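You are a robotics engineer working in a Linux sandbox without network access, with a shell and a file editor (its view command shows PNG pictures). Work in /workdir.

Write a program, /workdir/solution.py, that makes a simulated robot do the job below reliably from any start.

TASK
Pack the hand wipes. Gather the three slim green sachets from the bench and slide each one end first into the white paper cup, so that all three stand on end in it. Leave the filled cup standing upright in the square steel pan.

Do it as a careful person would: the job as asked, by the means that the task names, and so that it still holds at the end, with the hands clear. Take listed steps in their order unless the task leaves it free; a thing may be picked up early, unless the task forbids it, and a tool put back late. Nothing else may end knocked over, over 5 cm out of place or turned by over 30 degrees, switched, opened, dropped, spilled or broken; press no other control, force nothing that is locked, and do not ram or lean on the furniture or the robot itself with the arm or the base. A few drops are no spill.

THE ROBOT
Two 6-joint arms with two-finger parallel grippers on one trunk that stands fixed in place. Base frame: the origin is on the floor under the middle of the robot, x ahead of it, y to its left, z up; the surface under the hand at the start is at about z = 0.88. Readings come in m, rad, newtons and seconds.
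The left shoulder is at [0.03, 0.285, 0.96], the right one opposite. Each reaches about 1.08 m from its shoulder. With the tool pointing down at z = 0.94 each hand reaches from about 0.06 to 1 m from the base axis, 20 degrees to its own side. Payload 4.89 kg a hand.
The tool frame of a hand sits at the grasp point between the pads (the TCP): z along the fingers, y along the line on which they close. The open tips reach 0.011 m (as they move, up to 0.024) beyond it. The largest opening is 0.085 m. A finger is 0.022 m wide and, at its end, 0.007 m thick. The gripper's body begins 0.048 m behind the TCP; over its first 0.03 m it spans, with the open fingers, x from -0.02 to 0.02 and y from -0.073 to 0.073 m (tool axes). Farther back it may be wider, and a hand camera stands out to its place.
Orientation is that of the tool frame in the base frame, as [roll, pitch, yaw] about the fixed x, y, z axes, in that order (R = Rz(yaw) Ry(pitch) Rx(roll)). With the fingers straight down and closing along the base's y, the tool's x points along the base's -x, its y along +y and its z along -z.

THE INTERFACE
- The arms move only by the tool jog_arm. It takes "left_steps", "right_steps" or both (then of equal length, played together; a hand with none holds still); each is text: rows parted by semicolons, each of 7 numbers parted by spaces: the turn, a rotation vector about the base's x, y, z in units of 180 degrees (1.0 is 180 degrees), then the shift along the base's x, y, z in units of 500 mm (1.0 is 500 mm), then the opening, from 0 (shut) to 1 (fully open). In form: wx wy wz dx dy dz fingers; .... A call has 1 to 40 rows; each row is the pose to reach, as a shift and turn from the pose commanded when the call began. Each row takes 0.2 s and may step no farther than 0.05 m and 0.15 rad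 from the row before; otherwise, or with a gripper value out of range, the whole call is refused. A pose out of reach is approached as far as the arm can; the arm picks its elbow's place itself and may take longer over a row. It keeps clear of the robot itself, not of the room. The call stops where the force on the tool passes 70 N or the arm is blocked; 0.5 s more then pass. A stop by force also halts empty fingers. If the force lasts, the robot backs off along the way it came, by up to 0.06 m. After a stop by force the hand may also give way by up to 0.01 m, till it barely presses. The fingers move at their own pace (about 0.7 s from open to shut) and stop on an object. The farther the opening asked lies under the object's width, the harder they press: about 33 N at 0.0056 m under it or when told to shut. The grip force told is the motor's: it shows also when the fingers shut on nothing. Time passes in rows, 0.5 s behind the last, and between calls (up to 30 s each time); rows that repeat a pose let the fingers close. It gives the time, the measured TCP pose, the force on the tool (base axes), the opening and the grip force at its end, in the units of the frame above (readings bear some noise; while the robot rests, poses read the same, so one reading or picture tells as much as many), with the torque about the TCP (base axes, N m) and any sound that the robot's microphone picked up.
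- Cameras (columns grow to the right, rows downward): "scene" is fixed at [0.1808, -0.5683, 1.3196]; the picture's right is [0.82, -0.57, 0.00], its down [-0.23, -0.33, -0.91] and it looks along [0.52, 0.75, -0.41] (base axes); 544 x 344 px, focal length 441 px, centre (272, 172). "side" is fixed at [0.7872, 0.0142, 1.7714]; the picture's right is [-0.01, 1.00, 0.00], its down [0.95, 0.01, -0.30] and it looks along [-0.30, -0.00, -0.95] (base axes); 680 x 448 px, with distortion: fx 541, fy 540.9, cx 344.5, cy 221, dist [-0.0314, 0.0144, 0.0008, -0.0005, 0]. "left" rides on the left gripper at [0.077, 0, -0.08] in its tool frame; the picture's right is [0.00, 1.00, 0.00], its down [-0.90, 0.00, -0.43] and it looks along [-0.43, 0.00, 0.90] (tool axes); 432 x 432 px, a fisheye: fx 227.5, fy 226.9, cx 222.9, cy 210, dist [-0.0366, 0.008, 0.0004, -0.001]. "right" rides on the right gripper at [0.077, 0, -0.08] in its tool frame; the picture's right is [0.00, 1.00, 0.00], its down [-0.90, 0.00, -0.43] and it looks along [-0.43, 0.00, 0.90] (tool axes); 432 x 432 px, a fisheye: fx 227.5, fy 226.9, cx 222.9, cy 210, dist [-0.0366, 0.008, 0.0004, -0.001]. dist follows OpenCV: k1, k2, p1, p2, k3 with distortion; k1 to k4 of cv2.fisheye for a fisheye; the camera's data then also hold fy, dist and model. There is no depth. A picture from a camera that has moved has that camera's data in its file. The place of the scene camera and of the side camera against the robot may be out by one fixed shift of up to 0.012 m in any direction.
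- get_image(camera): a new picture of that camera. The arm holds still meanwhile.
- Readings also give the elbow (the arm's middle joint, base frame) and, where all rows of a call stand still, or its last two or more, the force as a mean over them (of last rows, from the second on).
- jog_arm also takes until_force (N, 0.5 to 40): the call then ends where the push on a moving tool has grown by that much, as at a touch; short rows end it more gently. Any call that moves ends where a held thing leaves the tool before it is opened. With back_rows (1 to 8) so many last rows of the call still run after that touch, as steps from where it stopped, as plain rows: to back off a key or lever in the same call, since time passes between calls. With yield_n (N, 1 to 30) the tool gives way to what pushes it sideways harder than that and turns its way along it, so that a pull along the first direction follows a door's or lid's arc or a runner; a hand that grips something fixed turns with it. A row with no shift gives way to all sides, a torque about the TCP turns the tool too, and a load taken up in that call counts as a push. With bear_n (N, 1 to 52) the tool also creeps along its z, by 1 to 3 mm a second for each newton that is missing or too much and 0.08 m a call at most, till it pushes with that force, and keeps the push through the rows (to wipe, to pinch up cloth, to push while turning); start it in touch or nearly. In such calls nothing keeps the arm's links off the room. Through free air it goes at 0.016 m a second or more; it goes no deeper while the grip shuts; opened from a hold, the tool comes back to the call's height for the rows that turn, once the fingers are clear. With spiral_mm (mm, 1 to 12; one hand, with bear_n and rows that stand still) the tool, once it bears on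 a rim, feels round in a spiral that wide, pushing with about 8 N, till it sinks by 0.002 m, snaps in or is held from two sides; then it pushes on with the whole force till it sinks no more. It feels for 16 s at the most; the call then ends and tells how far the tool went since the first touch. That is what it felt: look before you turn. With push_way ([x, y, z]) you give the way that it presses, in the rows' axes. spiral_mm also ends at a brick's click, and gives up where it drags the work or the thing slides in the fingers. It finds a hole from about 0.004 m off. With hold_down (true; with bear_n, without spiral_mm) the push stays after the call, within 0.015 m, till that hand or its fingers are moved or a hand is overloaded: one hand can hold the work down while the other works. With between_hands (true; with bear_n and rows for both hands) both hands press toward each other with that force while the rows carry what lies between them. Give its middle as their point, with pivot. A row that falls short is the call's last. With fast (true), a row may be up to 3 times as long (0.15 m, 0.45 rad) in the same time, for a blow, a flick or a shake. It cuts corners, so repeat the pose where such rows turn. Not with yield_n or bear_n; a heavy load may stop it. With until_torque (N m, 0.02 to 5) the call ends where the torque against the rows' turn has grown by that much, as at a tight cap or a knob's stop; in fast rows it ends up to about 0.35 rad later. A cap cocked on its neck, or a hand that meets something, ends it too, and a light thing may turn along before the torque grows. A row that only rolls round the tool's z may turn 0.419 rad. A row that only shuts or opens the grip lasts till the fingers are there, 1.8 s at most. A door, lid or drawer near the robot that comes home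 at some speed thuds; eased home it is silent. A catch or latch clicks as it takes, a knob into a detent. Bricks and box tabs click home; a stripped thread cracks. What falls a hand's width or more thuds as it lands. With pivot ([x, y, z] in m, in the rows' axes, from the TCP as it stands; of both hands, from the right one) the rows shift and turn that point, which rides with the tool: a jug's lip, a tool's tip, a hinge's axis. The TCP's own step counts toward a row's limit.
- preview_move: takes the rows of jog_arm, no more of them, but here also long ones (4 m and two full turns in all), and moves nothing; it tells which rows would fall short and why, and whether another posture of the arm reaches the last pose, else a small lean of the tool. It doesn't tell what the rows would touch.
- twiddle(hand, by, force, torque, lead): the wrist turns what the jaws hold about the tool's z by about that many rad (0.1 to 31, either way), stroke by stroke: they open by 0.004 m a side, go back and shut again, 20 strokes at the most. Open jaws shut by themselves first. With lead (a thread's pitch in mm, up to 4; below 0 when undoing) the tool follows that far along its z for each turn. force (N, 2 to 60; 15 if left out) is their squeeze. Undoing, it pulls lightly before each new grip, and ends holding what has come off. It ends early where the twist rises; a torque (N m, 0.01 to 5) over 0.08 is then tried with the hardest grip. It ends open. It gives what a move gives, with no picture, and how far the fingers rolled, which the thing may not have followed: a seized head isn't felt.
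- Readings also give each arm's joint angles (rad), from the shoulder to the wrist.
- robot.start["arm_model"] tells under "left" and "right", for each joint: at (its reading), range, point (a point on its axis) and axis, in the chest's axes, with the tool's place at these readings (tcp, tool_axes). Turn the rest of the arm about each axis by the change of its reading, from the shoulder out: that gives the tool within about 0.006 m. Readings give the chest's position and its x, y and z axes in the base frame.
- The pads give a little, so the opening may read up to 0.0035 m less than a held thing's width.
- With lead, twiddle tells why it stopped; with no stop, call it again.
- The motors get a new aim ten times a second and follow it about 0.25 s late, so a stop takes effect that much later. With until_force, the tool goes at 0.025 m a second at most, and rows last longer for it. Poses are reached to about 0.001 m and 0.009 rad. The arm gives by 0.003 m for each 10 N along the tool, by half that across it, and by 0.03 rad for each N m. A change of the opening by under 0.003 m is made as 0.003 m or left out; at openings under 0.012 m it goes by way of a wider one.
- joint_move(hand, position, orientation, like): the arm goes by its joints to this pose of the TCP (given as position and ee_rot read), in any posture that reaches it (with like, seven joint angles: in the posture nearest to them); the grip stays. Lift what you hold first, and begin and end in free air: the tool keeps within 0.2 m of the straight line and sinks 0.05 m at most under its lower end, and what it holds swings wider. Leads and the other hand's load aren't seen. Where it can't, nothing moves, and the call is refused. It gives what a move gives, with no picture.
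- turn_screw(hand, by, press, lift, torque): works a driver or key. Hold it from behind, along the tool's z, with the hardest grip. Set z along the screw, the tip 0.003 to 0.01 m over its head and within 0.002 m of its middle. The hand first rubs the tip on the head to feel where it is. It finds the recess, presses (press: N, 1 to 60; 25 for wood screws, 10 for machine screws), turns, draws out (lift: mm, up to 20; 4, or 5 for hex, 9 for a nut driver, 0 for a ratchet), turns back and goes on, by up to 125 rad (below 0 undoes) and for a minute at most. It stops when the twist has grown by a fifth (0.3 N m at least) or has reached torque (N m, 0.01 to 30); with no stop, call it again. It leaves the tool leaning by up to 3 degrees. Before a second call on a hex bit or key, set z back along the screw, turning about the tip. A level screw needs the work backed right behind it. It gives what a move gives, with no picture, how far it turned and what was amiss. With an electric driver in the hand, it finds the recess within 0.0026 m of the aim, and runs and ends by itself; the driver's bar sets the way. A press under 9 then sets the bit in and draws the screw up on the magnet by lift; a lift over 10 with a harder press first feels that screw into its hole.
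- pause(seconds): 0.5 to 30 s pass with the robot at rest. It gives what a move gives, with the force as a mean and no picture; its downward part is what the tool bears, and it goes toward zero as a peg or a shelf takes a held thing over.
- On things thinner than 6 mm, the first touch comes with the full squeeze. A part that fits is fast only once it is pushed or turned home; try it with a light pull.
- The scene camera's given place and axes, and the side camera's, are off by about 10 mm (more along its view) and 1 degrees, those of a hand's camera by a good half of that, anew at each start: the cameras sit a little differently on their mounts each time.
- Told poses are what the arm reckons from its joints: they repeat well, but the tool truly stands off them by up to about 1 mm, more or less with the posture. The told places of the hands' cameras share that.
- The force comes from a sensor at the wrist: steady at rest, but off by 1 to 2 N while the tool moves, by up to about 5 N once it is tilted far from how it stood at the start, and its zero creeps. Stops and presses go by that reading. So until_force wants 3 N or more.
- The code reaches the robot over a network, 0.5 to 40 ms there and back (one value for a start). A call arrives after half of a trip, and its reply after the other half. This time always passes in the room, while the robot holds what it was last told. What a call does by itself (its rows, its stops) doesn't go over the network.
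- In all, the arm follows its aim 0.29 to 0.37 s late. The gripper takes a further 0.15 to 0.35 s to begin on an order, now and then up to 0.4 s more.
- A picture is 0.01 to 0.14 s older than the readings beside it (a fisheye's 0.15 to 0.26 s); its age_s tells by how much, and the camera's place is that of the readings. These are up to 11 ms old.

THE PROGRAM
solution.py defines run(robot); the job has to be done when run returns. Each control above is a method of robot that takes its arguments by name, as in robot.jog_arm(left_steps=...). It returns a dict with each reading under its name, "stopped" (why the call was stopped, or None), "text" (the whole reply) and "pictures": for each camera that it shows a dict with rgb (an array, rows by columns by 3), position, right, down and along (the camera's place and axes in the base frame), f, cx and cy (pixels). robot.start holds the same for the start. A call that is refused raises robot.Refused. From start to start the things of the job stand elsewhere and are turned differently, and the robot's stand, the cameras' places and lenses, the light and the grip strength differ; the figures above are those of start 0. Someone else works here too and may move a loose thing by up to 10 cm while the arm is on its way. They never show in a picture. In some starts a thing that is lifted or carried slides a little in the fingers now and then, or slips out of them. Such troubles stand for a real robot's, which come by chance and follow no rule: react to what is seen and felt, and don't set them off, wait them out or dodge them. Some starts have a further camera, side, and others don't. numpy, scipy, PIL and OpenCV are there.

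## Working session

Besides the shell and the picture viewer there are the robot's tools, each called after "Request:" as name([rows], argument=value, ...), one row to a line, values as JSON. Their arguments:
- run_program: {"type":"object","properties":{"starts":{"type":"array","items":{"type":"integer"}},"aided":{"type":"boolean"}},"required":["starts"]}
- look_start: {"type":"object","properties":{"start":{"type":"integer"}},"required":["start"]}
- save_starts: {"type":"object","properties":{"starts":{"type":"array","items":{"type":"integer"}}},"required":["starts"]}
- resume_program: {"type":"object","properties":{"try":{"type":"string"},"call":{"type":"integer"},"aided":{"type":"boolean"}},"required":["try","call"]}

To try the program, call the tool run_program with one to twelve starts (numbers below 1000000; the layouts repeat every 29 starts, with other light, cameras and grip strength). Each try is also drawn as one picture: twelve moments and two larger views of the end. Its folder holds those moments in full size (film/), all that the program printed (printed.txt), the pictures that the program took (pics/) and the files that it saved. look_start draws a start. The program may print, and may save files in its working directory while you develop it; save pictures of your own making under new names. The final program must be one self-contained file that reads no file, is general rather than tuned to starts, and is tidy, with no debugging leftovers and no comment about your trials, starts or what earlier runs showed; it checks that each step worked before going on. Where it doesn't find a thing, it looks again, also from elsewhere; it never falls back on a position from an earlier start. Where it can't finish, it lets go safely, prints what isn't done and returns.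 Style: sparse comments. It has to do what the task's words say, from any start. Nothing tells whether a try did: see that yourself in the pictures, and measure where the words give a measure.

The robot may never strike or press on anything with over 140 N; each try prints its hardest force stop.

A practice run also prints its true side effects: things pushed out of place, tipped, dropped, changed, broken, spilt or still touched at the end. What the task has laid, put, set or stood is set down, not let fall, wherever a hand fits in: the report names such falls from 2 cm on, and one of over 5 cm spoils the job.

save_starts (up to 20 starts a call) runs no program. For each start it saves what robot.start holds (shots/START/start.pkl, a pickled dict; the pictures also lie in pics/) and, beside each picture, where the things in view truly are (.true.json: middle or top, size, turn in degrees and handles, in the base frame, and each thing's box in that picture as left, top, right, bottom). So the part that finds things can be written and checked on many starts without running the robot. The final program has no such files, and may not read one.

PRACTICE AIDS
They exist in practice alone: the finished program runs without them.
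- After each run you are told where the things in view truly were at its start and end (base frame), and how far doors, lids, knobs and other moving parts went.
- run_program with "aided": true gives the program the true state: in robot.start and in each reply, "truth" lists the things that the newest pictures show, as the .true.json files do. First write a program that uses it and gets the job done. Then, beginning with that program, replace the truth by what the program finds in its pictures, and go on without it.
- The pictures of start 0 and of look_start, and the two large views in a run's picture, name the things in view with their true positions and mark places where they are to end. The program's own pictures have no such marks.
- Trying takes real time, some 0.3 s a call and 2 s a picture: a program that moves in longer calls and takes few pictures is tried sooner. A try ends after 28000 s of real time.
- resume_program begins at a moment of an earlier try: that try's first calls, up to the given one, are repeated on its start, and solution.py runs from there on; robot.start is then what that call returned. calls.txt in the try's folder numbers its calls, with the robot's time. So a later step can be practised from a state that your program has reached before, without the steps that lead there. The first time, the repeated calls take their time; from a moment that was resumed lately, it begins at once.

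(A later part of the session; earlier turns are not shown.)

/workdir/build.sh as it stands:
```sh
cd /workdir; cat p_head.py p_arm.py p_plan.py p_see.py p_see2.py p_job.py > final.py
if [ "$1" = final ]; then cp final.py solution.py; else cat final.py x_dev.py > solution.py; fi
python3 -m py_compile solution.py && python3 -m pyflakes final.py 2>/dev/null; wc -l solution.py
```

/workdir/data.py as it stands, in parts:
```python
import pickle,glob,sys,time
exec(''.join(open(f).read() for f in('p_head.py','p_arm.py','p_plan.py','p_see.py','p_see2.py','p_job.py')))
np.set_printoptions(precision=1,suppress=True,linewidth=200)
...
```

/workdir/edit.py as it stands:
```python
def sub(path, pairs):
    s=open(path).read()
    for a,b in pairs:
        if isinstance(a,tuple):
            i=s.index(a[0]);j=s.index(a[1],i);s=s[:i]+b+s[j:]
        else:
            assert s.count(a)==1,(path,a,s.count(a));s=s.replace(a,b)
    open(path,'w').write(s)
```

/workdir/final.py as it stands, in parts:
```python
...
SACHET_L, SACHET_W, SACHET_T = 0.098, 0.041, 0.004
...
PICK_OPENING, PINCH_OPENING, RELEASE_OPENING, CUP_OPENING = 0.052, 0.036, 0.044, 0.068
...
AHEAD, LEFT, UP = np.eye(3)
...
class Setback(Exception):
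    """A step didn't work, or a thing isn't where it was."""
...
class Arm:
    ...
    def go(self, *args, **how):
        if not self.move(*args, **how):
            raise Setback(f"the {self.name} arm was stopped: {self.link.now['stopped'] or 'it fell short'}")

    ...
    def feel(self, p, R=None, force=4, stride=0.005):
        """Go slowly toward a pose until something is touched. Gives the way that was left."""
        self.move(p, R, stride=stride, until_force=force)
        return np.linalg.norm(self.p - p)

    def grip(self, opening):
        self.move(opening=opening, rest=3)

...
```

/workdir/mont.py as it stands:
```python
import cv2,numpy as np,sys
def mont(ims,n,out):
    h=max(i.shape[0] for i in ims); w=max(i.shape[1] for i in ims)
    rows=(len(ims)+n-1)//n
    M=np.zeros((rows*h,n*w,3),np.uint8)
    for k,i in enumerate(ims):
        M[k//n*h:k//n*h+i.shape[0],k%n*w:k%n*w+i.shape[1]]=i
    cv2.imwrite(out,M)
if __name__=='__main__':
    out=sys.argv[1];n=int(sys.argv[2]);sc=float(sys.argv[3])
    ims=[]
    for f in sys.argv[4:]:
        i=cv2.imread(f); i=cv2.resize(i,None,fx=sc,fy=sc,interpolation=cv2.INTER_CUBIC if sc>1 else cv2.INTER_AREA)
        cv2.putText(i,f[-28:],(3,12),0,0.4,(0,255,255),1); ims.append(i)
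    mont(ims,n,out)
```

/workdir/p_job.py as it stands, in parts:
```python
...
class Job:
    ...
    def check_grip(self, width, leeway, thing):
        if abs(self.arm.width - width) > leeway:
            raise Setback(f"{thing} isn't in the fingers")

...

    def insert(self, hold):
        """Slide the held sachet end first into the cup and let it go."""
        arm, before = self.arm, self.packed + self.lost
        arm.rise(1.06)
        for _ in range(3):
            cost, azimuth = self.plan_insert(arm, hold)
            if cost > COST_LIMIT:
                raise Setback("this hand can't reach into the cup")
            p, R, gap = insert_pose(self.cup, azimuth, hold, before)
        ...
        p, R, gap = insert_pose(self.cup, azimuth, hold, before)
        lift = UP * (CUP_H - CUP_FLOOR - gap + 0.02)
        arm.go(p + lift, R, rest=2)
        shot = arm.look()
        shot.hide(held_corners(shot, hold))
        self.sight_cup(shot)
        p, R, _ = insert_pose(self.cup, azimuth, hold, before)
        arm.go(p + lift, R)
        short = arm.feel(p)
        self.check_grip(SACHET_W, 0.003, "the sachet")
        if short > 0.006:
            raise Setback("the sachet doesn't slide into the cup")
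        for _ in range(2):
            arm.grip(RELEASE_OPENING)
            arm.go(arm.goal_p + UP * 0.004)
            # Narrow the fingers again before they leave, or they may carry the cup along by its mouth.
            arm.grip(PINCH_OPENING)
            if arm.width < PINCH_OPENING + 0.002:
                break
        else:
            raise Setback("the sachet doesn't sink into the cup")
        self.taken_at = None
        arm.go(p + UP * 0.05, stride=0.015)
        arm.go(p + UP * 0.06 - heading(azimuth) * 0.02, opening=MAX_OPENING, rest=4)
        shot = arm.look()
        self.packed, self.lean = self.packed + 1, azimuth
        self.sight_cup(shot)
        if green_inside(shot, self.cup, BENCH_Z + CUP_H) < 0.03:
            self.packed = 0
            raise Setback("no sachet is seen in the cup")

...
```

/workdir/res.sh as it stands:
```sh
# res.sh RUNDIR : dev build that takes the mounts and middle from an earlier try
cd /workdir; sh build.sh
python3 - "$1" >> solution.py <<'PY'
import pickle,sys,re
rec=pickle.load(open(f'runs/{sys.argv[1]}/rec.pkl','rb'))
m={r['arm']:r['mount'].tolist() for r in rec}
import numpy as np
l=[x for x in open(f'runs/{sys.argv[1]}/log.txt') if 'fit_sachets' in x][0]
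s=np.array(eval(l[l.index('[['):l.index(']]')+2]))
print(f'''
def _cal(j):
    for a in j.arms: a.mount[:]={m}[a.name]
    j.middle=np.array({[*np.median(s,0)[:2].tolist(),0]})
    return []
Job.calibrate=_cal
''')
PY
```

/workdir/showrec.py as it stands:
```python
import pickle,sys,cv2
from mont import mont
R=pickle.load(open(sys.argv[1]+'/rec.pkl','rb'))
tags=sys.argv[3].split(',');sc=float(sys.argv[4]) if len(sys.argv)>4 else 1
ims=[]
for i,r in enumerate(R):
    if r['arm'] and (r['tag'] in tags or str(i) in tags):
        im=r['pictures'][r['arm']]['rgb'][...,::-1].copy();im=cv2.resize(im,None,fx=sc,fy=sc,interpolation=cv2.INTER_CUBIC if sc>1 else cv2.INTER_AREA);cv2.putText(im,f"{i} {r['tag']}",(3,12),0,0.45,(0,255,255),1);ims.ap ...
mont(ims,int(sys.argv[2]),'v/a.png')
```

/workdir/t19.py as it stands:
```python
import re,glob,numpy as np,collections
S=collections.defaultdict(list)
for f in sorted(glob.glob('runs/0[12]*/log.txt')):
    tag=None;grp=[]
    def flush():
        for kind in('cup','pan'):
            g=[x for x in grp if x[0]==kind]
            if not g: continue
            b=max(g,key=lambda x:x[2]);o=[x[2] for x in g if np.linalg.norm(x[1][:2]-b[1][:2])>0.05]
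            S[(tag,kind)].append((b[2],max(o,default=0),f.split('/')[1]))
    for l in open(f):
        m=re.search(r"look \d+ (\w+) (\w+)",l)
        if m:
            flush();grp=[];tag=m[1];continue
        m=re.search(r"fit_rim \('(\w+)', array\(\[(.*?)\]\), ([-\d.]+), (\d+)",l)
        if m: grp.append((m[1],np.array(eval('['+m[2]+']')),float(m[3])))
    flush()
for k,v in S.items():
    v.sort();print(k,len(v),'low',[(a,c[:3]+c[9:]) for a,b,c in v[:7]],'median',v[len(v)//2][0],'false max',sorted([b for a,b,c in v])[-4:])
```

Request:
run_program(starts=[148,153,154,155,156,157,158,159,160,161,162,170])

```text
start 148: the program ran to its end; ended at 262 s after 136 calls; force stops 0; side effects: none; picture: runs/021_start148/film.png
truly, at the start (base frame, m): wipe sachet middle [0.631, -0.12, 0.882], turned -90.0 degrees; wipes cup top [0.836, 0.27, 0.886], turned -171.0 degrees; wipe sachet middle [0.631, 0.06, 0.882], turned -90.0 degrees; wipe sachet middle [0.631, -0.03, 0.882], turned -90.0 degrees; paper cup middle [0.836, 0.27, 0.934], turned -171.0 degrees; steel pan top [0.776, 0.429, 0.884], turned -103.0 degrees; steel food pan middle [0.776, 0.429, 0.93], turned -103.0 degrees
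truly, at the end (base frame, m): wipe sachet middle [0.78, 0.431, 0.939], turned 104.0 degrees; wipes cup top [0.769, 0.425, 0.89], turned -175.0 degrees; wipe sachet middle [0.785, 0.429, 0.939], turned 105.0 degrees; wipe sachet middle [0.777, 0.427, 0.939], turned 104.0 degrees; paper cup middle [0.769, 0.425, 0.938], turned -175.0 degrees; steel pan top [0.776, 0.429, 0.884], turned -103.0 degrees; steel food pan middle [0.776, 0.429, 0.93], turned -103.0 degrees; side plate middle [0.915, 0.719, 0.909], turned -39.0 degrees; side plate middle [0.915, 0.72, 0.902], turned -56.0 degrees; side plate middle [0.915, 0.719, 0.896], turned -73.0 degrees; dish brush middle [0.665, -0.57, 0.9], turned -90.0 degrees; side plate middle [0.915, 0.72, 0.89], turned -90.0 degrees; top utensil cabinet drawer middle [0.788, 0.315, 0.749], slid to 0.0 (shut 0.0, open 0.475)
truly, parts that move: dial turns from 0 (shut) to 355 (open) degrees: 0 at the start, 0 to 0 on the way, 0 at the end; supplies cabinet drawer slides from 0 (shut) to 475 (open) mm: 0 at the start, 0 to 0 on the way, 0 at the end; top utensil cabinet drawer slides from 0 (shut) to 475 (open) mm: 0 at the start, 0 to 0 on the way, 0 at the end; second utensil cabinet drawer slides from 0 (shut) to 475 (open) mm: 0 at the start, 0 to 0 on the way, 0 at the end

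start 153: the program ran to its end; ended at 277 s after 137 calls; force stops 0; side effects: none; picture: runs/021_start153/film.png
truly, at the start (base frame, m): wipe sachet middle [0.631, -0.22, 0.882], turned -90.0 degrees; wipes cup top [0.923, -0.019, 0.886], turned -98.0 degrees; wipe sachet middle [0.631, -0.04, 0.882], turned -90.0 degrees; wipe sachet middle [0.631, -0.13, 0.882], turned -90.0 degrees; paper cup middle [0.923, -0.019, 0.934], turned -98.0 degrees; steel pan top [0.634, 0.293, 0.884], turned -105.0 degrees; steel food pan middle [0.634, 0.293, 0.93], turned -105.0 degrees; top utensil cabinet drawer middle [0.788, 0.215, 0.749], slid to 0.0 (shut 0.0, open 0.475)
truly, at the end (base frame, m): wipe sachet middle [0.643, 0.296, 0.938], turned 109.0 degrees; wipes cup top [0.634, 0.292, 0.89], turned -84.0 degrees; wipe sachet middle [0.639, 0.294, 0.938], turned 109.0 degrees; wipe sachet middle [0.647, 0.297, 0.938], turned 109.0 degrees; paper cup middle [0.634, 0.292, 0.938], turned -84.0 degrees; steel pan top [0.634, 0.293, 0.884], turned -105.0 degrees; steel food pan middle [0.634, 0.293, 0.93], turned -105.0 degrees; dish brush middle [0.665, -0.67, 0.9], turned -90.0 degrees
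truly, parts that move: top utensil cabinet drawer slides from 0 (shut) to 475 (open) mm: 0 at the start, 0 to 0 on the way, 0 at the end; supplies cabinet drawer slides from 0 (shut) to 475 (open) mm: 0 at the start, 0 to 0 on the way, 0 at the end; spray bottle trigger turns from 0 (shut) to 20 (open) degrees: -0 at the start, -0 to -0 on the way, -0 at the end; second utensil cabinet drawer slides from 0 (shut) to 475 (open) mm: 0 at the start, 0 to 0 on the way, 0 at the end

start 154: the program ran to its end; ended at 286 s after 139 calls; force stops 0; side effects: none; picture: runs/021_start154/film.png
truly, at the start (base frame, m): wipe sachet middle [0.631, -0.12, 0.882], turned -90.0 degrees; wipes cup top [0.858, 0.029, 0.886], turned -25.0 degrees; wipe sachet middle [0.631, 0.06, 0.882], turned -90.0 degrees; wipe sachet middle [0.631, -0.03, 0.882], turned -90.0 degrees; paper cup middle [0.858, 0.029, 0.934], turned -25.0 degrees; steel pan top [0.727, 0.35, 0.884], turned -63.0 degrees; steel food pan middle [0.727, 0.35, 0.93], turned -63.0 degrees
truly, at the end (base frame, m): wipe sachet middle [0.735, 0.352, 0.938], turned 109.0 degrees; wipes cup top [0.729, 0.35, 0.89], turned -4.0 degrees; wipe sachet middle [0.739, 0.352, 0.938], turned 109.0 degrees; wipe sachet middle [0.742, 0.356, 0.938], turned 109.0 degrees; paper cup middle [0.729, 0.35, 0.938], turned -4.0 degrees; steel pan top [0.727, 0.35, 0.884], turned -63.0 degrees; steel food pan middle [0.727, 0.35, 0.93], turned -63.0 degrees; dish brush middle [0.665, -0.57, 0.9], turned -90.0 degrees; top utensil cabinet drawer middle [0.788, 0.315, 0.749], slid to 0.0 (shut 0.0, open 0.475)
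truly, parts that move: dial turns from 0 (shut) to 355 (open) degrees: 0 at the start, 0 to 0 on the way, 0 at the end; supplies cabinet drawer slides from 0 (shut) to 475 (open) mm: 0 at the start, 0 to 0 on the way, 0 at the end; top utensil cabinet drawer slides from 0 (shut) to 475 (open) mm: 0 at the start, 0 to 0 on the way, 0 at the end; spray bottle trigger turns from 0 (shut) to 20 (open) degrees: -0 at the start, -0 to -0 on the way, -0 at the end; second utensil cabinet drawer slides from 0 (shut) to 475 (open) mm: 0 at the start, 0 to 0 on the way, 0 at the end

start 155: the program ran to its end; ended at 269 s after 133 calls; force stops 0; side effects: none; picture: runs/021_start155/film.png
truly, at the start (base frame, m): wipe sachet middle [0.581, -0.12, 0.882], turned -90.0 degrees; wipes cup top [0.782, -0.059, 0.886], turned -81.0 degrees; wipe sachet middle [0.581, 0.06, 0.882], turned -90.0 degrees; wipe sachet middle [0.581, -0.03, 0.882], turned -90.0 degrees; paper cup middle [0.782, -0.059, 0.934], turned -81.0 degrees; steel pan top [0.646, 0.468, 0.884], turned 179.0 degrees; steel food pan middle [0.646, 0.468, 0.93], turned 179.0 degrees; top utensil cabinet drawer middle [0.738, 0.315, 0.749], slid to 0.0 (shut 0.0, open 0.475)
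truly, at the end (base frame, m): wipe sachet middle [0.657, 0.481, 0.939], turned 140.0 degrees; wipes cup top [0.647, 0.468, 0.89], turned -30.0 degrees; wipe sachet middle [0.654, 0.478, 0.939], turned 140.0 degrees; wipe sachet middle [0.649, 0.475, 0.938], turned 140.0 degrees; paper cup middle [0.647, 0.468, 0.938], turned -30.0 degrees; steel pan top [0.646, 0.468, 0.884], turned 179.0 degrees; steel food pan middle [0.646, 0.468, 0.93], turned 179.0 degrees; dish brush middle [0.615, -0.57, 0.9], turned -90.0 degrees; top utensil cabinet drawer middle [0.738, 0.315, 0.749], slid to 0.0 (shut 0.0, open 0.475)
truly, parts that move: top utensil cabinet drawer slides from 0 (shut) to 475 (open) mm: 0 at the start, 0 to 0 on the way, 0 at the end; supplies cabinet drawer slides from 0 (shut) to 475 (open) mm: 0 at the start, 0 to 0 on the way, 0 at the end; spray bottle trigger turns from 0 (shut) to 20 (open) degrees: -0 at the start, -0 to -0 on the way, -0 at the end; second utensil cabinet drawer slides from 0 (shut) to 475 (open) mm: 0 at the start, 0 to 0 on the way, 0 at the end

start 156: the program ran to its end; ended at 279 s after 142 calls; force stops 0; side effects: none; picture: runs/021_start156/film.png
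truly, at the start (base frame, m): wipe sachet middle [0.631, -0.17, 0.882], turned -90.0 degrees; wipes cup top [0.889, 0.002, 0.886], turned -93.0 degrees; wipe sachet middle [0.631, 0.01, 0.882], turned -90.0 degrees; wipe sachet middle [0.631, -0.08, 0.882], turned -90.0 degrees; paper cup middle [0.889, 0.002, 0.934], turned -93.0 degrees; steel pan top [0.786, 0.324, 0.884], turned 127.0 degrees; steel food pan middle [0.786, 0.324, 0.93], turned 127.0 degrees
truly, at the end (base frame, m): wipe sachet middle [0.794, 0.33, 0.939], turned 107.0 degrees; wipes cup top [0.786, 0.326, 0.89], turned -74.0 degrees; wipe sachet middle [0.79, 0.328, 0.939], turned 107.0 degrees; wipe sachet middle [0.8, 0.326, 0.939], turned 106.0 degrees; paper cup middle [0.786, 0.326, 0.938], turned -74.0 degrees; steel pan top [0.786, 0.324, 0.884], turned 127.0 degrees; steel food pan middle [0.786, 0.324, 0.93], turned 127.0 degrees; top utensil cabinet drawer middle [0.788, 0.265, 0.749], slid to 0.0 (shut 0.0, open 0.475); dish brush middle [0.665, -0.62, 0.9], turned -90.0 degrees
truly, parts that move: supplies cabinet drawer slides from 0 (shut) to 475 (open) mm: 0 at the start, 0 to 0 on the way, 0 at the end; top utensil cabinet drawer slides from 0 (shut) to 475 (open) mm: 0 at the start, 0 to 0 on the way, 0 at the end; spray bottle trigger turns from 0 (shut) to 20 (open) degrees: -0 at the start, -0 to -0 on the way, -0 at the end; second utensil cabinet drawer slides from 0 (shut) to 475 (open) mm: 0 at the start, 0 to 0 on the way, 0 at the end

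start 157: the program ran to its end; ended at 373 s after 183 calls; force stops 0; side effects: none; picture: runs/021_start157/film.png
truly, at the start (base frame, m): wipe sachet middle [0.581, -0.12, 0.882], turned -90.0 degrees; wipes cup top [0.811, 0.163, 0.886], turned 62.0 degrees; wipe sachet middle [0.581, 0.06, 0.882], turned -90.0 degrees; wipe sachet middle [0.581, -0.03, 0.882], turned -90.0 degrees; paper cup middle [0.811, 0.163, 0.934], turned 62.0 degrees; steel pan top [0.649, 0.261, 0.884], turned -111.0 degrees; steel food pan middle [0.649, 0.261, 0.93], turned -111.0 degrees; top utensil cabinet drawer middle [0.738, 0.315, 0.749], slid to 0.0 (shut 0.0, open 0.475)
truly, at the end (base frame, m): wipe sachet middle [0.664, 0.266, 0.939], turned 96.0 degrees; wipes cup top [0.649, 0.264, 0.89], turned 57.0 degrees; wipe sachet middle [0.657, 0.268, 0.938], turned 96.0 degrees; wipe sachet middle [0.652, 0.266, 0.938], turned 96.0 degrees; paper cup middle [0.649, 0.264, 0.938], turned 57.0 degrees; steel pan top [0.649, 0.261, 0.884], turned -111.0 degrees; steel food pan middle [0.649, 0.261, 0.93], turned -111.0 degrees; mug middle [0.82, -0.5, 0.927], turned -130.0 degrees; dish brush middle [0.615, -0.57, 0.9], turned -90.0 degrees; tumbler middle [0.81, -0.65, 0.926], turned -90.0 degrees; mug middle [0.96, -0.52, 0.927], turned -70.0 degrees; dial middle [0.8, -0.77, 0.928], turned to 0.0 degrees (shut 0.0, open 355.0); kitchen timer middle [0.8, -0.77, 0.897], turned -90.0 degrees; tumbler middle [0.95, -0.68, 0.926], turned -90.0 degrees; dinner plate middle [0.895, -0.28, 0.892], turned -90.0 degrees; spoon middle [1.001, -0.757, 0.98], turned 169.0 degrees
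truly, parts that move: top utensil cabinet drawer slides from 0 (shut) to 475 (open) mm: 0 at the start, 0 to 0 on the way, 0 at the end; supplies cabinet drawer slides from 0 (shut) to 475 (open) mm: 0 at the start, 0 to 0 on the way, 0 at the end; second utensil cabinet drawer slides from 0 (shut) to 475 (open) mm: 0 at the start, 0 to 0 on the way, 0 at the end; dial turns from 0 (shut) to 355 (open) degrees: 0 at the start, 0 to 0 on the way, 0 at the end
Looking again: the sachet isn't in the fingers.
Not done: only 2 of the 3 sachets are known to be in the cup.

start 158: the program ran to its end; ended at 276 s after 136 calls; force stops 0; side effects: none; picture: runs/021_start158/film.png
truly, at the start (base frame, m): wipe sachet middle [0.631, -0.12, 0.882], turned -90.0 degrees; wipes cup top [0.797, 0.156, 0.886], turned -80.0 degrees; wipe sachet middle [0.631, 0.06, 0.882], turned -90.0 degrees; wipe sachet middle [0.631, -0.03, 0.882], turned -90.0 degrees; paper cup middle [0.797, 0.156, 0.934], turned -80.0 degrees; steel pan top [0.722, 0.41, 0.884], turned 73.0 degrees; steel food pan middle [0.722, 0.41, 0.93], turned 73.0 degrees
truly, at the end (base frame, m): wipe sachet middle [0.728, 0.412, 0.939], turned 101.0 degrees; wipes cup top [0.723, 0.409, 0.89], turned -77.0 degrees; wipe sachet middle [0.737, 0.411, 0.939], turned 100.0 degrees; wipe sachet middle [0.734, 0.41, 0.939], turned 100.0 degrees; paper cup middle [0.723, 0.409, 0.938], turned -77.0 degrees; steel pan top [0.722, 0.41, 0.884], turned 73.0 degrees; steel food pan middle [0.722, 0.41, 0.93], turned 73.0 degrees; dish brush middle [0.665, -0.57, 0.9], turned -90.0 degrees; top utensil cabinet drawer middle [0.788, 0.315, 0.749], slid to 0.0 (shut 0.0, open 0.475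)
truly, parts that move: supplies cabinet drawer slides from 0 (shut) to 475 (open) mm: 0 at the start, 0 to 0 on the way, 0 at the end; top utensil cabinet drawer slides from 0 (shut) to 475 (open) mm: 0 at the start, 0 to 0 on the way, 0 at the end; second utensil cabinet drawer slides from 0 (shut) to 475 (open) mm: 0 at the start, 0 to 0 on the way, 0 at the end

start 159: the program ran to its end; ended at 264 s after 132 calls; force stops 0; side effects: none; picture: runs/021_start159/film.png
truly, at the start (base frame, m): wipe sachet middle [0.681, -0.12, 0.882], turned -90.0 degrees; wipes cup top [0.851, 0.158, 0.886], turned -101.0 degrees; wipe sachet middle [0.681, 0.06, 0.882], turned -90.0 degrees; wipe sachet middle [0.681, -0.03, 0.882], turned -90.0 degrees; paper cup middle [0.851, 0.158, 0.934], turned -101.0 degrees; steel pan top [0.659, 0.292, 0.884], turned -11.0 degrees; steel food pan middle [0.659, 0.292, 0.93], turned -11.0 degrees
truly, at the end (base frame, m): wipe sachet middle [0.664, 0.298, 0.939], turned 128.0 degrees; wipes cup top [0.66, 0.293, 0.89], turned -71.0 degrees; wipe sachet middle [0.674, 0.3, 0.939], turned 125.0 degrees; wipe sachet middle [0.667, 0.3, 0.939], turned 128.0 degrees; paper cup middle [0.66, 0.293, 0.938], turned -71.0 degrees; steel pan top [0.659, 0.292, 0.884], turned -11.0 degrees; steel food pan middle [0.659, 0.292, 0.93], turned -11.0 degrees; dish brush middle [0.715, -0.57, 0.9], turned -90.0 degrees
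truly, parts that move: dial turns from 0 (shut) to 355 (open) degrees: 0 at the start, 0 to 0 on the way, 0 at the end; supplies cabinet drawer slides from 0 (shut) to 475 (open) mm: 0 at the start, 0 to 0 on the way, 0 at the end; top utensil cabinet drawer slides from 0 (shut) to 475 (open) mm: 0 at the start, 0 to 0 on the way, 0 at the end; second utensil cabinet drawer slides from 0 (shut) to 475 (open) mm: 0 at the start, 0 to 0 on the way, 0 at the end

start 160: the program ran to its end; ended at 264 s after 133 calls; force stops 0; side effects: none; picture: runs/021_start160/film.png
truly, at the start (base frame, m): wipe sachet middle [0.631, -0.17, 0.882], turned -90.0 degrees; wipes cup top [0.835, 0.161, 0.886], turned -124.0 degrees; wipe sachet middle [0.631, 0.01, 0.882], turned -90.0 degrees; wipe sachet middle [0.631, -0.08, 0.882], turned -90.0 degrees; paper cup middle [0.835, 0.161, 0.934], turned -124.0 degrees; steel pan top [0.596, 0.304, 0.884], turned 97.0 degrees; steel food pan middle [0.596, 0.304, 0.93], turned 97.0 degrees; top utensil cabinet drawer middle [0.788, 0.265, 0.749], slid to 0.0 (shut 0.0, open 0.475)
truly, at the end (base frame, m): wipe sachet middle [0.602, 0.305, 0.939], turned 100.0 degrees; wipes cup top [0.595, 0.303, 0.89], turned -124.0 degrees; wipe sachet middle [0.61, 0.305, 0.939], turned 100.0 degrees; wipe sachet middle [0.606, 0.304, 0.939], turned 100.0 degrees; paper cup middle [0.595, 0.303, 0.938], turned -124.0 degrees; steel pan top [0.596, 0.304, 0.884], turned 97.0 degrees; steel food pan middle [0.596, 0.304, 0.93], turned 97.0 degrees; dish brush middle [0.665, -0.62, 0.9], turned -90.0 degrees
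truly, parts that move: top utensil cabinet drawer slides from 0 (shut) to 475 (open) mm: 0 at the start, 0 to 0 on the way, 0 at the end; supplies cabinet drawer slides from 0 (shut) to 475 (open) mm: 0 at the start, 0 to 0 on the way, 0 at the end; second utensil cabinet drawer slides from 0 (shut) to 475 (open) mm: 0 at the start, 0 to 0 on the way, 0 at the end

start 161: the program ran to its end; ended at 268 s after 140 calls; force stops 0; side effects: none; picture: runs/021_start161/film.png
truly, at the start (base frame, m): wipe sachet middle [0.631, -0.17, 0.882], turned -90.0 degrees; wipes cup top [0.933, -0.056, 0.886], turned -116.0 degrees; wipe sachet middle [0.631, 0.01, 0.882], turned -90.0 degrees; wipe sachet middle [0.631, -0.08, 0.882], turned -90.0 degrees; paper cup middle [0.933, -0.056, 0.934], turned -116.0 degrees; steel pan top [0.715, 0.403, 0.884], turned 164.0 degrees; steel food pan middle [0.715, 0.403, 0.93], turned 164.0 degrees
truly, at the end (base frame, m): wipe sachet middle [0.723, 0.4, 0.938], turned 49.0 degrees; wipes cup top [0.716, 0.408, 0.89], turned -112.0 degrees; wipe sachet middle [0.718, 0.402, 0.938], turned 49.0 degrees; wipe sachet middle [0.726, 0.398, 0.938], turned 49.0 degrees; paper cup middle [0.716, 0.408, 0.938], turned -112.0 degrees; steel pan top [0.715, 0.403, 0.884], turned 164.0 degrees; steel food pan middle [0.715, 0.403, 0.93], turned 164.0 degrees; side plate middle [0.915, 0.669, 0.909], turned -39.0 degrees; dish brush middle [0.665, -0.62, 0.9], turned -90.0 degrees; side plate middle [0.915, 0.67, 0.902], turned -56.0 degrees; side plate middle [0.915, 0.669, 0.896], turned -73.0 degrees; side plate middle [0.915, 0.67, 0.89], turned -90.0 degrees
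truly, parts that move: supplies cabinet drawer slides from 0 (shut) to 475 (open) mm: 0 at the start, 0 to 0 on the way, 0 at the end; top utensil cabinet drawer slides from 0 (shut) to 475 (open) mm: 0 at the start, 0 to 0 on the way, 0 at the end; spray bottle trigger turns from 0 (shut) to 20 (open) degrees: -0 at the start, -0 to -0 on the way, -0 at the end; second utensil cabinet drawer slides from 0 (shut) to 475 (open) mm: 0 at the start, 0 to 0 on the way, 0 at the end

start 162: the program ran to its end; ended at 268 s after 133 calls; force stops 0; side effects: none; picture: runs/021_start162/film.png
truly, at the start (base frame, m): wipe sachet middle [0.581, -0.17, 0.882], turned -90.0 degrees; wipes cup top [0.744, -0.088, 0.886], turned 89.0 degrees; wipe sachet middle [0.581, 0.01, 0.882], turned -90.0 degrees; wipe sachet middle [0.581, -0.08, 0.882], turned -90.0 degrees; paper cup middle [0.744, -0.088, 0.934], turned 89.0 degrees; steel pan top [0.707, 0.175, 0.884], turned 112.0 degrees; steel food pan middle [0.707, 0.175, 0.93], turned 112.0 degrees; dinner plate middle [0.895, -0.33, 0.892], turned -90.0 degrees; mug middle [0.82, -0.55, 0.927], turned -130.0 degrees; supplies cabinet drawer middle [0.737, -0.265, 0.744], slid to 0.0 (shut 0.0, open 0.475); dish brush middle [0.615, -0.62, 0.9], turned -90.0 degrees
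truly, at the end (base frame, m): wipe sachet middle [0.718, 0.179, 0.939], turned 101.0 degrees; wipes cup top [0.708, 0.176, 0.89], turned 99.0 degrees; wipe sachet middle [0.722, 0.18, 0.939], turned 101.0 degrees; wipe sachet middle [0.714, 0.179, 0.938], turned 101.0 degrees; paper cup middle [0.708, 0.176, 0.938], turned 99.0 degrees; steel pan top [0.707, 0.175, 0.884], turned 112.0 degrees; steel food pan middle [0.707, 0.175, 0.93], turned 112.0 degrees; dish brush middle [0.615, -0.62, 0.9], turned -90.0 degrees; top utensil cabinet drawer middle [0.738, 0.265, 0.749], slid to 0.0 (shut 0.0, open 0.475)
truly, parts that move: supplies cabinet drawer slides from 0 (shut) to 475 (open) mm: 0 at the start, 0 to 0 on the way, 0 at the end; top utensil cabinet drawer slides from 0 (shut) to 475 (open) mm: 0 at the start, 0 to 0 on the way, 0 at the end; second utensil cabinet drawer slides from 0 (shut) to 475 (open) mm: 0 at the start, 0 to 0 on the way, 0 at the end

start 170: the program ran to its end; ended at 283 s after 138 calls; force stops 0; side effects: none; picture: runs/021_start170/film.png
truly, at the start (base frame, m): wipe sachet middle [0.631, -0.17, 0.882], turned -90.0 degrees; wipes cup top [0.844, 0.152, 0.886], turned -10.0 degrees; wipe sachet middle [0.631, 0.01, 0.882], turned -90.0 degrees; wipe sachet middle [0.631, -0.08, 0.882], turned -90.0 degrees; paper cup middle [0.844, 0.152, 0.934], turned -10.0 degrees; steel pan top [0.628, 0.146, 0.884], turned -57.0 degrees; steel food pan middle [0.628, 0.146, 0.93], turned -57.0 degrees; supplies cabinet drawer middle [0.787, -0.265, 0.744], slid to 0.0 (shut 0.0, open 0.475); top utensil cabinet drawer middle [0.788, 0.265, 0.749], slid to 0.0 (shut 0.0, open 0.475); dinner plate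 middle [0.945, -0.33, 0.892], turned -90.0 degrees
truly, at the end (base frame, m): wipe sachet middle [0.639, 0.145, 0.939], turned 89.0 degrees; wipes cup top [0.628, 0.146, 0.89], turned -20.0 degrees; wipe sachet middle [0.635, 0.147, 0.938], turned 89.0 degrees; wipe sachet middle [0.643, 0.146, 0.939], turned 89.0 degrees; paper cup middle [0.628, 0.146, 0.938], turned -20.0 degrees; steel pan top [0.628, 0.146, 0.884], turned -57.0 degrees; steel food pan middle [0.628, 0.146, 0.93], turned -57.0 degrees; dish brush middle [0.665, -0.62, 0.9], turned -90.0 degrees
truly, parts that move: supplies cabinet drawer slides from 0 (shut) to 475 (open) mm: 0 at the start, 0 to 0 on the way, 0 at the end; top utensil cabinet drawer slides from 0 (shut) to 475 (open) mm: 0 at the start, 0 to 0 on the way, 0 at the end; second utensil cabinet drawer slides from 0 (shut) to 475 (open) mm: 0 at the start, 0 to 0 on the way, 0 at the end
```

```bash
cd /workdir && grep -v "survey\|fit_rim.*, 6)" runs/021_start157/log.txt | cut -c1-220 | sed -n 5,90p; python3 t19.py
```

```text
  51.8 fit_sachets ([[0.5798, -0.1202, -0.0062], [0.58, -0.0303, -0.0032], [0.5802, 0.0596, -0.0008]], array([0.95, 0.87, 0.88]), 6, array([-0.0006, -0.001 , -0.0135, -0.0098, -0.0061,  0.001 ]))
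  51.8 fit_sachets ([[0.5798, -0.1201, -0.0061], [0.5802, 0.0595, -0.0008], [0.58, -0.0303, -0.0036]], array([0.95, 0.88, 0.87]), 6, array([-0.0005, -0.0011, -0.0135, -0.0101, -0.0062,  0.001 ]))
  55.2 look 14 locate left
  58.0 look 15 locate left
  58.0 fit_rim ('cup', array([0.8096, 0.162 , 0.    ]), 0.48, 8)
  58.0 fit_rim ('cup', array([ 0.9342, -0.4714,  0.    ]), 0.18, 8)
  58.0 fit_rim ('cup', array([ 1.1432, -0.2084,  0.    ]), 0.11, 8)
  58.0 fit_rim ('cup', array([ 0.8222, -0.458 ,  0.    ]), 0.2, 8)
  58.0 fit_sachets ([[0.5798, -0.1202, -0.006], [0.5802, 0.0596, -0.0014], [0.58, -0.0302, -0.0035]], array([0.95, 0.88, 0.87]), 6, '')
  58.0 cheapest ('plan_pick', 0.09, 'left', [array([ 0.5798, -0.1202, -0.006 ]), -0.005974607870662676, 0.7504915783575618, array([0.  , 0.  , 0.11])])
  68.1 look 16 sight_sachet left
  68.1 fit_sachets ([[0.5788, -0.1201, -0.0043]], array([1.]), 1, '')
  73.2 feel (0.0005, [-1.6, -0.7, -0.1], '')
  73.2 look 17 sight_sachet left
  73.2 fit_sachets ([[0.5773, -0.1201, -0.0058]], array([1.]), 1, '')
  74.9 feel (0.0005, [-1.0, -0.6, 0.2], '')
  76.8 feel (0.0054, [-1.6, -0.1, 0.2], 'stopped in row 7 (left hand): the force on the tool changed by as much')
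  78.9 grip (0.036, 0.0408, 17.6)
  89.9 look 18 watch_sachet left
  89.9 fit_hold (43.7, array([ 0.004, -0.001]), 0.9)
  89.9 fit_rim ('cup', array([0.8096, 0.1626, 0.    ]), 0.64, 1)
  92.3 look 19 insert left
  92.3 fit_rim ('cup', array([0.8114, 0.1612, 0.    ]), 0.6, 1)
  98.4 feel (0.0005, [-0.9, -0.4, 0.4], '')
 100.3 grip (0.044, 0.044, 0.0)
 103.0 grip (0.036, 0.0359, 0.0)
 106.5 look 20 insert left
 106.5 fit_rim ('cup', array([0.8096, 0.163 , 0.    ]), 0.67, 1)
 106.5 green_inside 0.251
 106.5 cheapest ('plan_pick', 0.08, 'left', [array([ 0.5802,  0.0596, -0.0014]), -0.0013757760346424233, 0.7504915783575618, array([0.  , 0.  , 0.11])])
 116.4 look 21 sight_sachet left
 116.4 fit_sachets ([[0.5789, 0.0598, -0.0031]], array([1.]), 1, '')
 121.4 feel (0.0004, [-1.2, 0.0, 0.9], '')
 121.4 look 22 sight_sachet left
 121.4 fit_sachets ([[0.5766, 0.0601, -0.0047]], array([1.]), 1, '')
 123.2 feel (0.0003, [-0.4, -0.1, 0.7], '')
 125.0 feel (0.0054, [-1.0, 0.1, 1.0], 'stopped in row 6 (left hand): the force on the tool changed by as much')
 127.0 grip (0.036, 0.0408, 17.9)
 138.1 look 23 watch_sachet left
 138.1 fit_hold (43.7, array([ 0.004, -0.001]), 0.84)
 138.1 fit_rim ('cup', array([0.8096, 0.1626, 0.    ]), 0.74, 1)
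 140.5 look 24 insert left
 140.5 fit_rim ('cup', array([0.8096, 0.1632, 0.    ]), 0.68, 1)
 145.0 feel (0.0293, [-0.4, -0.3, 1.2], 'stopped in row 16 (left hand): the held thing left the tool; the comma')
 145.0 PRINT Looking again: the sachet isn't in the fingers.
 172.7 fit_sachets ([[0.5797, -0.0302, -0.0012]], array([0.84]), 6, '')
 172.7 find_stray False
 202.1 fit_sachets ([[0.58, -0.0298, 0.0013]], array([0.99]), 6, '')
 202.1 find_stray False
 228.9 fit_sachets ([[0.5796, -0.0301, -0.0127]], array([0.93]), 6, '')
 228.9 find_stray False
 255.8 fit_sachets ([[0.5801, -0.03, -0.0004]], array([0.92]), 6, '')
 255.8 find_stray False
 255.8 cheapest ('plan_pick', 0.08, 'left', [array([ 0.5797, -0.0302, -0.0012]), -0.0012073657472741607, 0.7504915783575618, array([0.  , 0.  , 0.11])])
 262.6 look 49 sight_sachet left
 262.6 fit_sachets ([[0.5791, -0.0301, -0.0032]], array([1.]), 1, '')
 267.6 feel (0.0005, [-0.7, -0.1, 0.4], '')
 267.6 look 50 sight_sachet left
 267.6 fit_sachets ([[0.5782, -0.03, -0.0052]], array([1.]), 1, '')
 269.4 feel (0.0004, [-0.9, -0.5, 1.0], '')
 271.1 feel (0.0052, [-1.3, 0.4, 1.2], 'stopped in row 6 (left hand): the force on the tool changed by as much')
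 273.2 grip (0.036, 0.0408, 18.0)
 284.2 look 51 watch_sachet left
 284.2 fit_hold (48.0, array([ 0.007, -0.002]), 0.76)
 284.2 fit_rim ('cup', array([0.8086, 0.1632, 0.    ]), 0.73, 1)
 286.7 look 52 insert left
 286.7 fit_rim ('cup', array([0.8086, 0.1636, 0.    ]), 0.69, 1)
 292.7 feel (0.001, [-0.9, -0.1, 0.2], '')
 294.6 grip (0.044, 0.044, 0.1)
 297.3 grip (0.036, 0.0359, 0.0)
 300.8 look 53 insert left
 300.8 fit_rim ('cup', array([0.809 , 0.1632, 0.    ]), 0.7, 1)
 300.8 green_inside 0.375
 327.0 find_stray False
 327.0 cheapest ('plan_stow', 0.06, 'left', [0.17453292519943295, 0.17453292519943295, 0.5235987755982988])
 342.0 look 60 grasp_cup left
 342.0 fit_rim ('cup', array([0.8082, 0.163 , 0.    ]), 0.72, 1)
 344.2 look 61 grasp_cup left
 344.2 fit_rim ('cup', array([0.8084, 0.1628, 0.    ]), 0.74, 1)
 347.8 feel (0.0004, [-0.7, 0.3, -0.1], '')
 349.7 grip (0.068, 0.0729, 10.2)
 356.2 look 62 look_past_cup left
 356.2 fit_rim ('pan', array([0.6474, 0.2608, 1.2059]), 0.62, 1)
 356.2 fit_rim ('pan', array([0.6278, 0.2616, 2.7794]), 0.42, 1)
 356.2 fit_rim ('pan', array([0.5832, 0.2786, 2.7467]), 0.32, 1)
 363.8 feel (0.0011, [-0.9, 0.6, 0.3], '')
('survey', 'cup') 227 low [(0.09, '01610'), (0.11, '0163'), (0.12, '0165'), (0.12, '01610'), (0.13, '01610'), (0.13, '0165'), (0.14, '01610')] median 0.53 false max [0.33, 0.33, 0.33, 0.34]
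('survey', 'pan') 169 low [(0.15, '014144'), (0.27, '014144'), (0.44, '014144'), (0.48, '015144'), (0.49, '014144'), (0.49, '014144'), (0.5, '015144')] median 0.64 false max [0.34, 0.34, 0.34, 0.38]
('watch_sachet', 'cup') 177 low [(0.54, '015151'), (0.55, '021161'), (0.6, '014137'), (0.6, '021161'), (0.61, '015150'), (0.61, '015151'), (0.61, '021161')] median 0.73 false max [0, 0, 0, 0]
('insert', 'cup') 305 low [(0.17, '0161'), (0.27, '0161'), (0.28, '0161'), (0.29, '0161'), (0.29, '0161'), (0.3, '0161'), (0.31, '0161')] median 0.67 false max [0, 0, 0, 0]
('grasp_cup', 'cup') 122 low [(0.54, '021155'), (0.61, '015151'), (0.62, '015144'), (0.63, '0168'), (0.64, '015150'), (0.64, '02025'), (0.64, '02025')] median 0.69 false max [0, 0, 0, 0]
('look_past_cup', 'pan') 111 low [(0.46, '02025'), (0.47, '02025'), (0.47, '02025'), (0.47, '02025'), (0.47, '02025'), (0.47, '02025'), (0.47, '02025')] median 0.61 false max [0.41, 0.43, 0.43, 0.45]
('set_cup_down', 'cup') 44 low [(0.77, '014143'), (0.77, '015145'), (0.77, '015152'), (0.78, '010121'), (0.78, '010130'), (0.78, '015150'), (0.78, '01714')] median 0.83 false max [0, 0, 0, 0]
('locate', 'pan') 49 low [(0.56, '01610'), (0.56, '0165'), (0.57, '015151'), (0.57, '021157'), (0.57, '01618'), (0.58, '01618'), (0.58, '01618')] median 0.62 false max [0.33, 0.33, 0.33, 0.35]
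('locate', 'cup') 62 low [(0.08, '01610'), (0.09, '01610'), (0.1, '01610'), (0.11, '01610'), (0.11, '01618'), (0.13, '0165'), (0.13, '01618')] median 0.5 false max [0.29, 0.29, 0.29, 0.29]
```

```bash
cd /workdir && cat > /tmp/e.py <<'EOF'
from edit import sub
sub('p_job.py',[(("        short = arm.feel(p)\n","        self.taken_at = None\n        arm.go(p + UP * 0.05"),
'''        short = arm.feel(p)
        slipped_in = short < lift[2] / 2 and arm.width < PINCH_OPENING + 0.002
        if not slipped_in:
            self.check_grip(SACHET_W, 0.003, "the sachet")
            if short > 0.006:
                raise Setback("the sachet doesn't slide into the cup")
            self.release_sachet()
'''),
("    def insert(self, hold):",'''    def release_sachet(self):
        """Let the sachet sink, and narrow the fingers again so that they can't take the cup along by its mouth."""
        arm = self.arm
        for _ in range(2):
            arm.grip(RELEASE_OPENING)
            arm.go(arm.goal_p + UP * 0.004)
            arm.grip(PINCH_OPENING)
            if arm.width < PINCH_OPENING + 0.002:
                return
        raise Setback("the sachet doesn't sink into the cup")

    def insert(self, hold):''')])
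EOF
PYTHONPATH=. python3 /tmp/e.py; sh res.sh 015_start148; grep -n "PRINT" runs/015_start148/log.txt; grep -n "" runs/015_start148/calls.txt | awk '$2>80 && $2<210' | tr '\n' ';' | cut -c1-3000
```

```text
1201 solution.py
56: 131.9 PRINT Looking again: the left arm was stopped: stopped in row 28 (left hand): the held thing left the tool; the commanded pose is now the measured one.
145: 341.4 PRINT Not done: only 2 of the 3 sachets were put in the cup.
40:40 85.0 s jog_arm;41:41 85.0 s get_image;42:42 87.3 s jog_arm;43:43 87.3 s get_image;44:44 88.3 s jog_arm;45:45 93.4 s jog_arm;46:46 95.2 s jog_arm;47:47 96.1 s jog_arm;48:48 98.0 s jog_arm;49:49 99.8 s jog_arm;50:50 101.5 s jog_arm;51:51 101.5 s get_image;52:52 103.2 s jog_arm;53:53 109.0 s jog_arm;54:54 111.1 s jog_arm;55:55 111.1 s get_image;56:56 112.0 s jog_arm;57:57 116.1 s jog_arm;58:58 116.1 s get_image;59:59 117.8 s jog_arm;60:60 119.6 s jog_arm;61:61 121.5 s jog_arm;62:62 123.0 s jog_arm;63:63 124.6 s jog_arm;64:64 126.0 s jog_arm;65:65 131.9 s jog_arm;66:66 133.5 s jog_arm;67:67 139.8 s jog_arm;68:68 139.8 s get_image;69:69 142.9 s jog_arm;70:70 142.9 s get_image;71:71 145.6 s jog_arm;72:72 145.6 s get_image;73:73 151.7 s jog_arm;74:74 151.7 s get_image;75:75 154.6 s jog_arm;76:76 154.6 s get_image;77:77 157.1 s jog_arm;78:78 157.1 s get_image;79:79 164.8 s jog_arm;80:80 167.9 s jog_arm;81:81 167.9 s get_image;82:82 171.0 s jog_arm;83:83 171.0 s get_image;84:84 173.7 s jog_arm;85:85 173.7 s get_image;86:86 179.8 s jog_arm;87:87 179.8 s get_image;88:88 182.8 s jog_arm;89:89 182.8 s get_image;90:90 185.3 s jog_arm;91:91 185.3 s get_image;92:92 191.5 s jog_arm;93:93 194.5 s jog_arm;94:94 194.6 s get_image;95:95 197.7 s jog_arm;96:96 197.7 s get_image;97:97 200.4 s jog_arm;98:98 200.4 s get_image;99:99 206.5 s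 jog_arm;100:100 206.5 s get_image;101:101 209.4 s jog_arm;102:102 209.4 s get_image;
```

Request:
resume_program(try="015_start148", call=66, aided=true)

```text
start 148: the program ran to its end; ended at 157 s after 12 calls; force stops 0; side effects: none; picture: runs/022_start148/film.png
truly, at the start (base frame, m): wipe sachet middle [0.631, -0.12, 0.882], turned -90.0 degrees; wipes cup top [0.836, 0.27, 0.886], turned -171.0 degrees; wipe sachet middle [0.631, 0.06, 0.882], turned -90.0 degrees; wipe sachet middle [0.631, -0.03, 0.882], turned -90.0 degrees; paper cup middle [0.836, 0.27, 0.934], turned -171.0 degrees; steel pan top [0.776, 0.429, 0.884], turned -103.0 degrees; steel food pan middle [0.776, 0.429, 0.93], turned -103.0 degrees
truly, at the end (base frame, m): wipe sachet middle [0.798, 0.291, 0.9], turned 156.0 degrees; wipes cup top [0.836, 0.269, 0.886], turned -171.0 degrees; wipe sachet middle [0.85, 0.274, 0.935], turned 111.0 degrees; wipe sachet middle [0.631, -0.03, 0.882], turned -90.0 degrees; paper cup middle [0.836, 0.269, 0.934], turned -171.0 degrees; steel pan top [0.776, 0.429, 0.884], turned -103.0 degrees; steel food pan middle [0.776, 0.429, 0.93], turned -103.0 degrees; dish brush middle [0.665, -0.57, 0.9], turned -90.0 degrees; top utensil cabinet drawer middle [0.788, 0.315, 0.749], slid to 0.0 (shut 0.0, open 0.475); dish rack middle [1.1, 0.39, 0.943], turned -90.0 degrees
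truly, parts that move: dial turns from 0 (shut) to 355 (open) degrees: 0 at the start, 0 to 0 on the way, 0 at the end; supplies cabinet drawer slides from 0 (shut) to 475 (open) mm: 0 at the start, 0 to 0 on the way, 0 at the end; top utensil cabinet drawer slides from 0 (shut) to 475 (open) mm: 0 at the start, 0 to 0 on the way, 0 at the end; second utensil cabinet drawer slides from 0 (shut) to 475 (open) mm: 0 at the start, 0 to 0 on the way, 0 at the end
Stopped: there is no room to get at a sachet.
Not done: only 0 of the 3 sachets are known to be in the cup.
Not done: the filled cup wasn't seen standing in the pan.
```

```bash
cd /workdir && grep -v "survey" runs/022_start148/log.txt | cut -c1-220; python3 showrec.py runs/022_start148 3 survey 1
```

```text
 157.2 fit_rim ('cup', array([0.8346, 0.269 , 0.    ]), 0.59, 6)
 157.2 fit_rim ('cup', array([ 0.975 , -0.4678,  0.    ]), 0.16, 6)
 157.2 fit_rim ('cup', array([ 0.8632, -0.4664,  0.    ]), 0.19, 6)
 157.2 fit_rim ('cup', array([1.121 , 0.0238, 0.    ]), 0.1, 6)
 157.2 fit_rim ('pan', array([0.7736, 0.4294, 1.3434]), 0.63, 6)
 157.2 fit_rim ('pan', array([0.7522, 0.4286, 2.9054]), 0.37, 6)
 157.2 fit_rim ('pan', array([1.0336, 0.2728, 1.5648]), 0.28, 6)
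 157.2 fit_sachets ([[0.6298, -0.0301, 0.0009], [0.8208, 0.296, 1.0896]], array([0.86, 0.25]), 6, '')
 157.2 find_stray (193, array([0.795 , 0.2865, 0.91  ]), array([0.044, 0.08 , 0.   ]))
 157.2 cheapest ('plan_stroke', 22.11, None, None)
 157.2 PRINT Stopped: there is no room to get at a sachet.
 157.2 PRINT Not done: only 0 of the 3 sachets are known to be in the cup.
 157.2 PRINT Not done: the filled cup wasn't seen standing in the pan.
```

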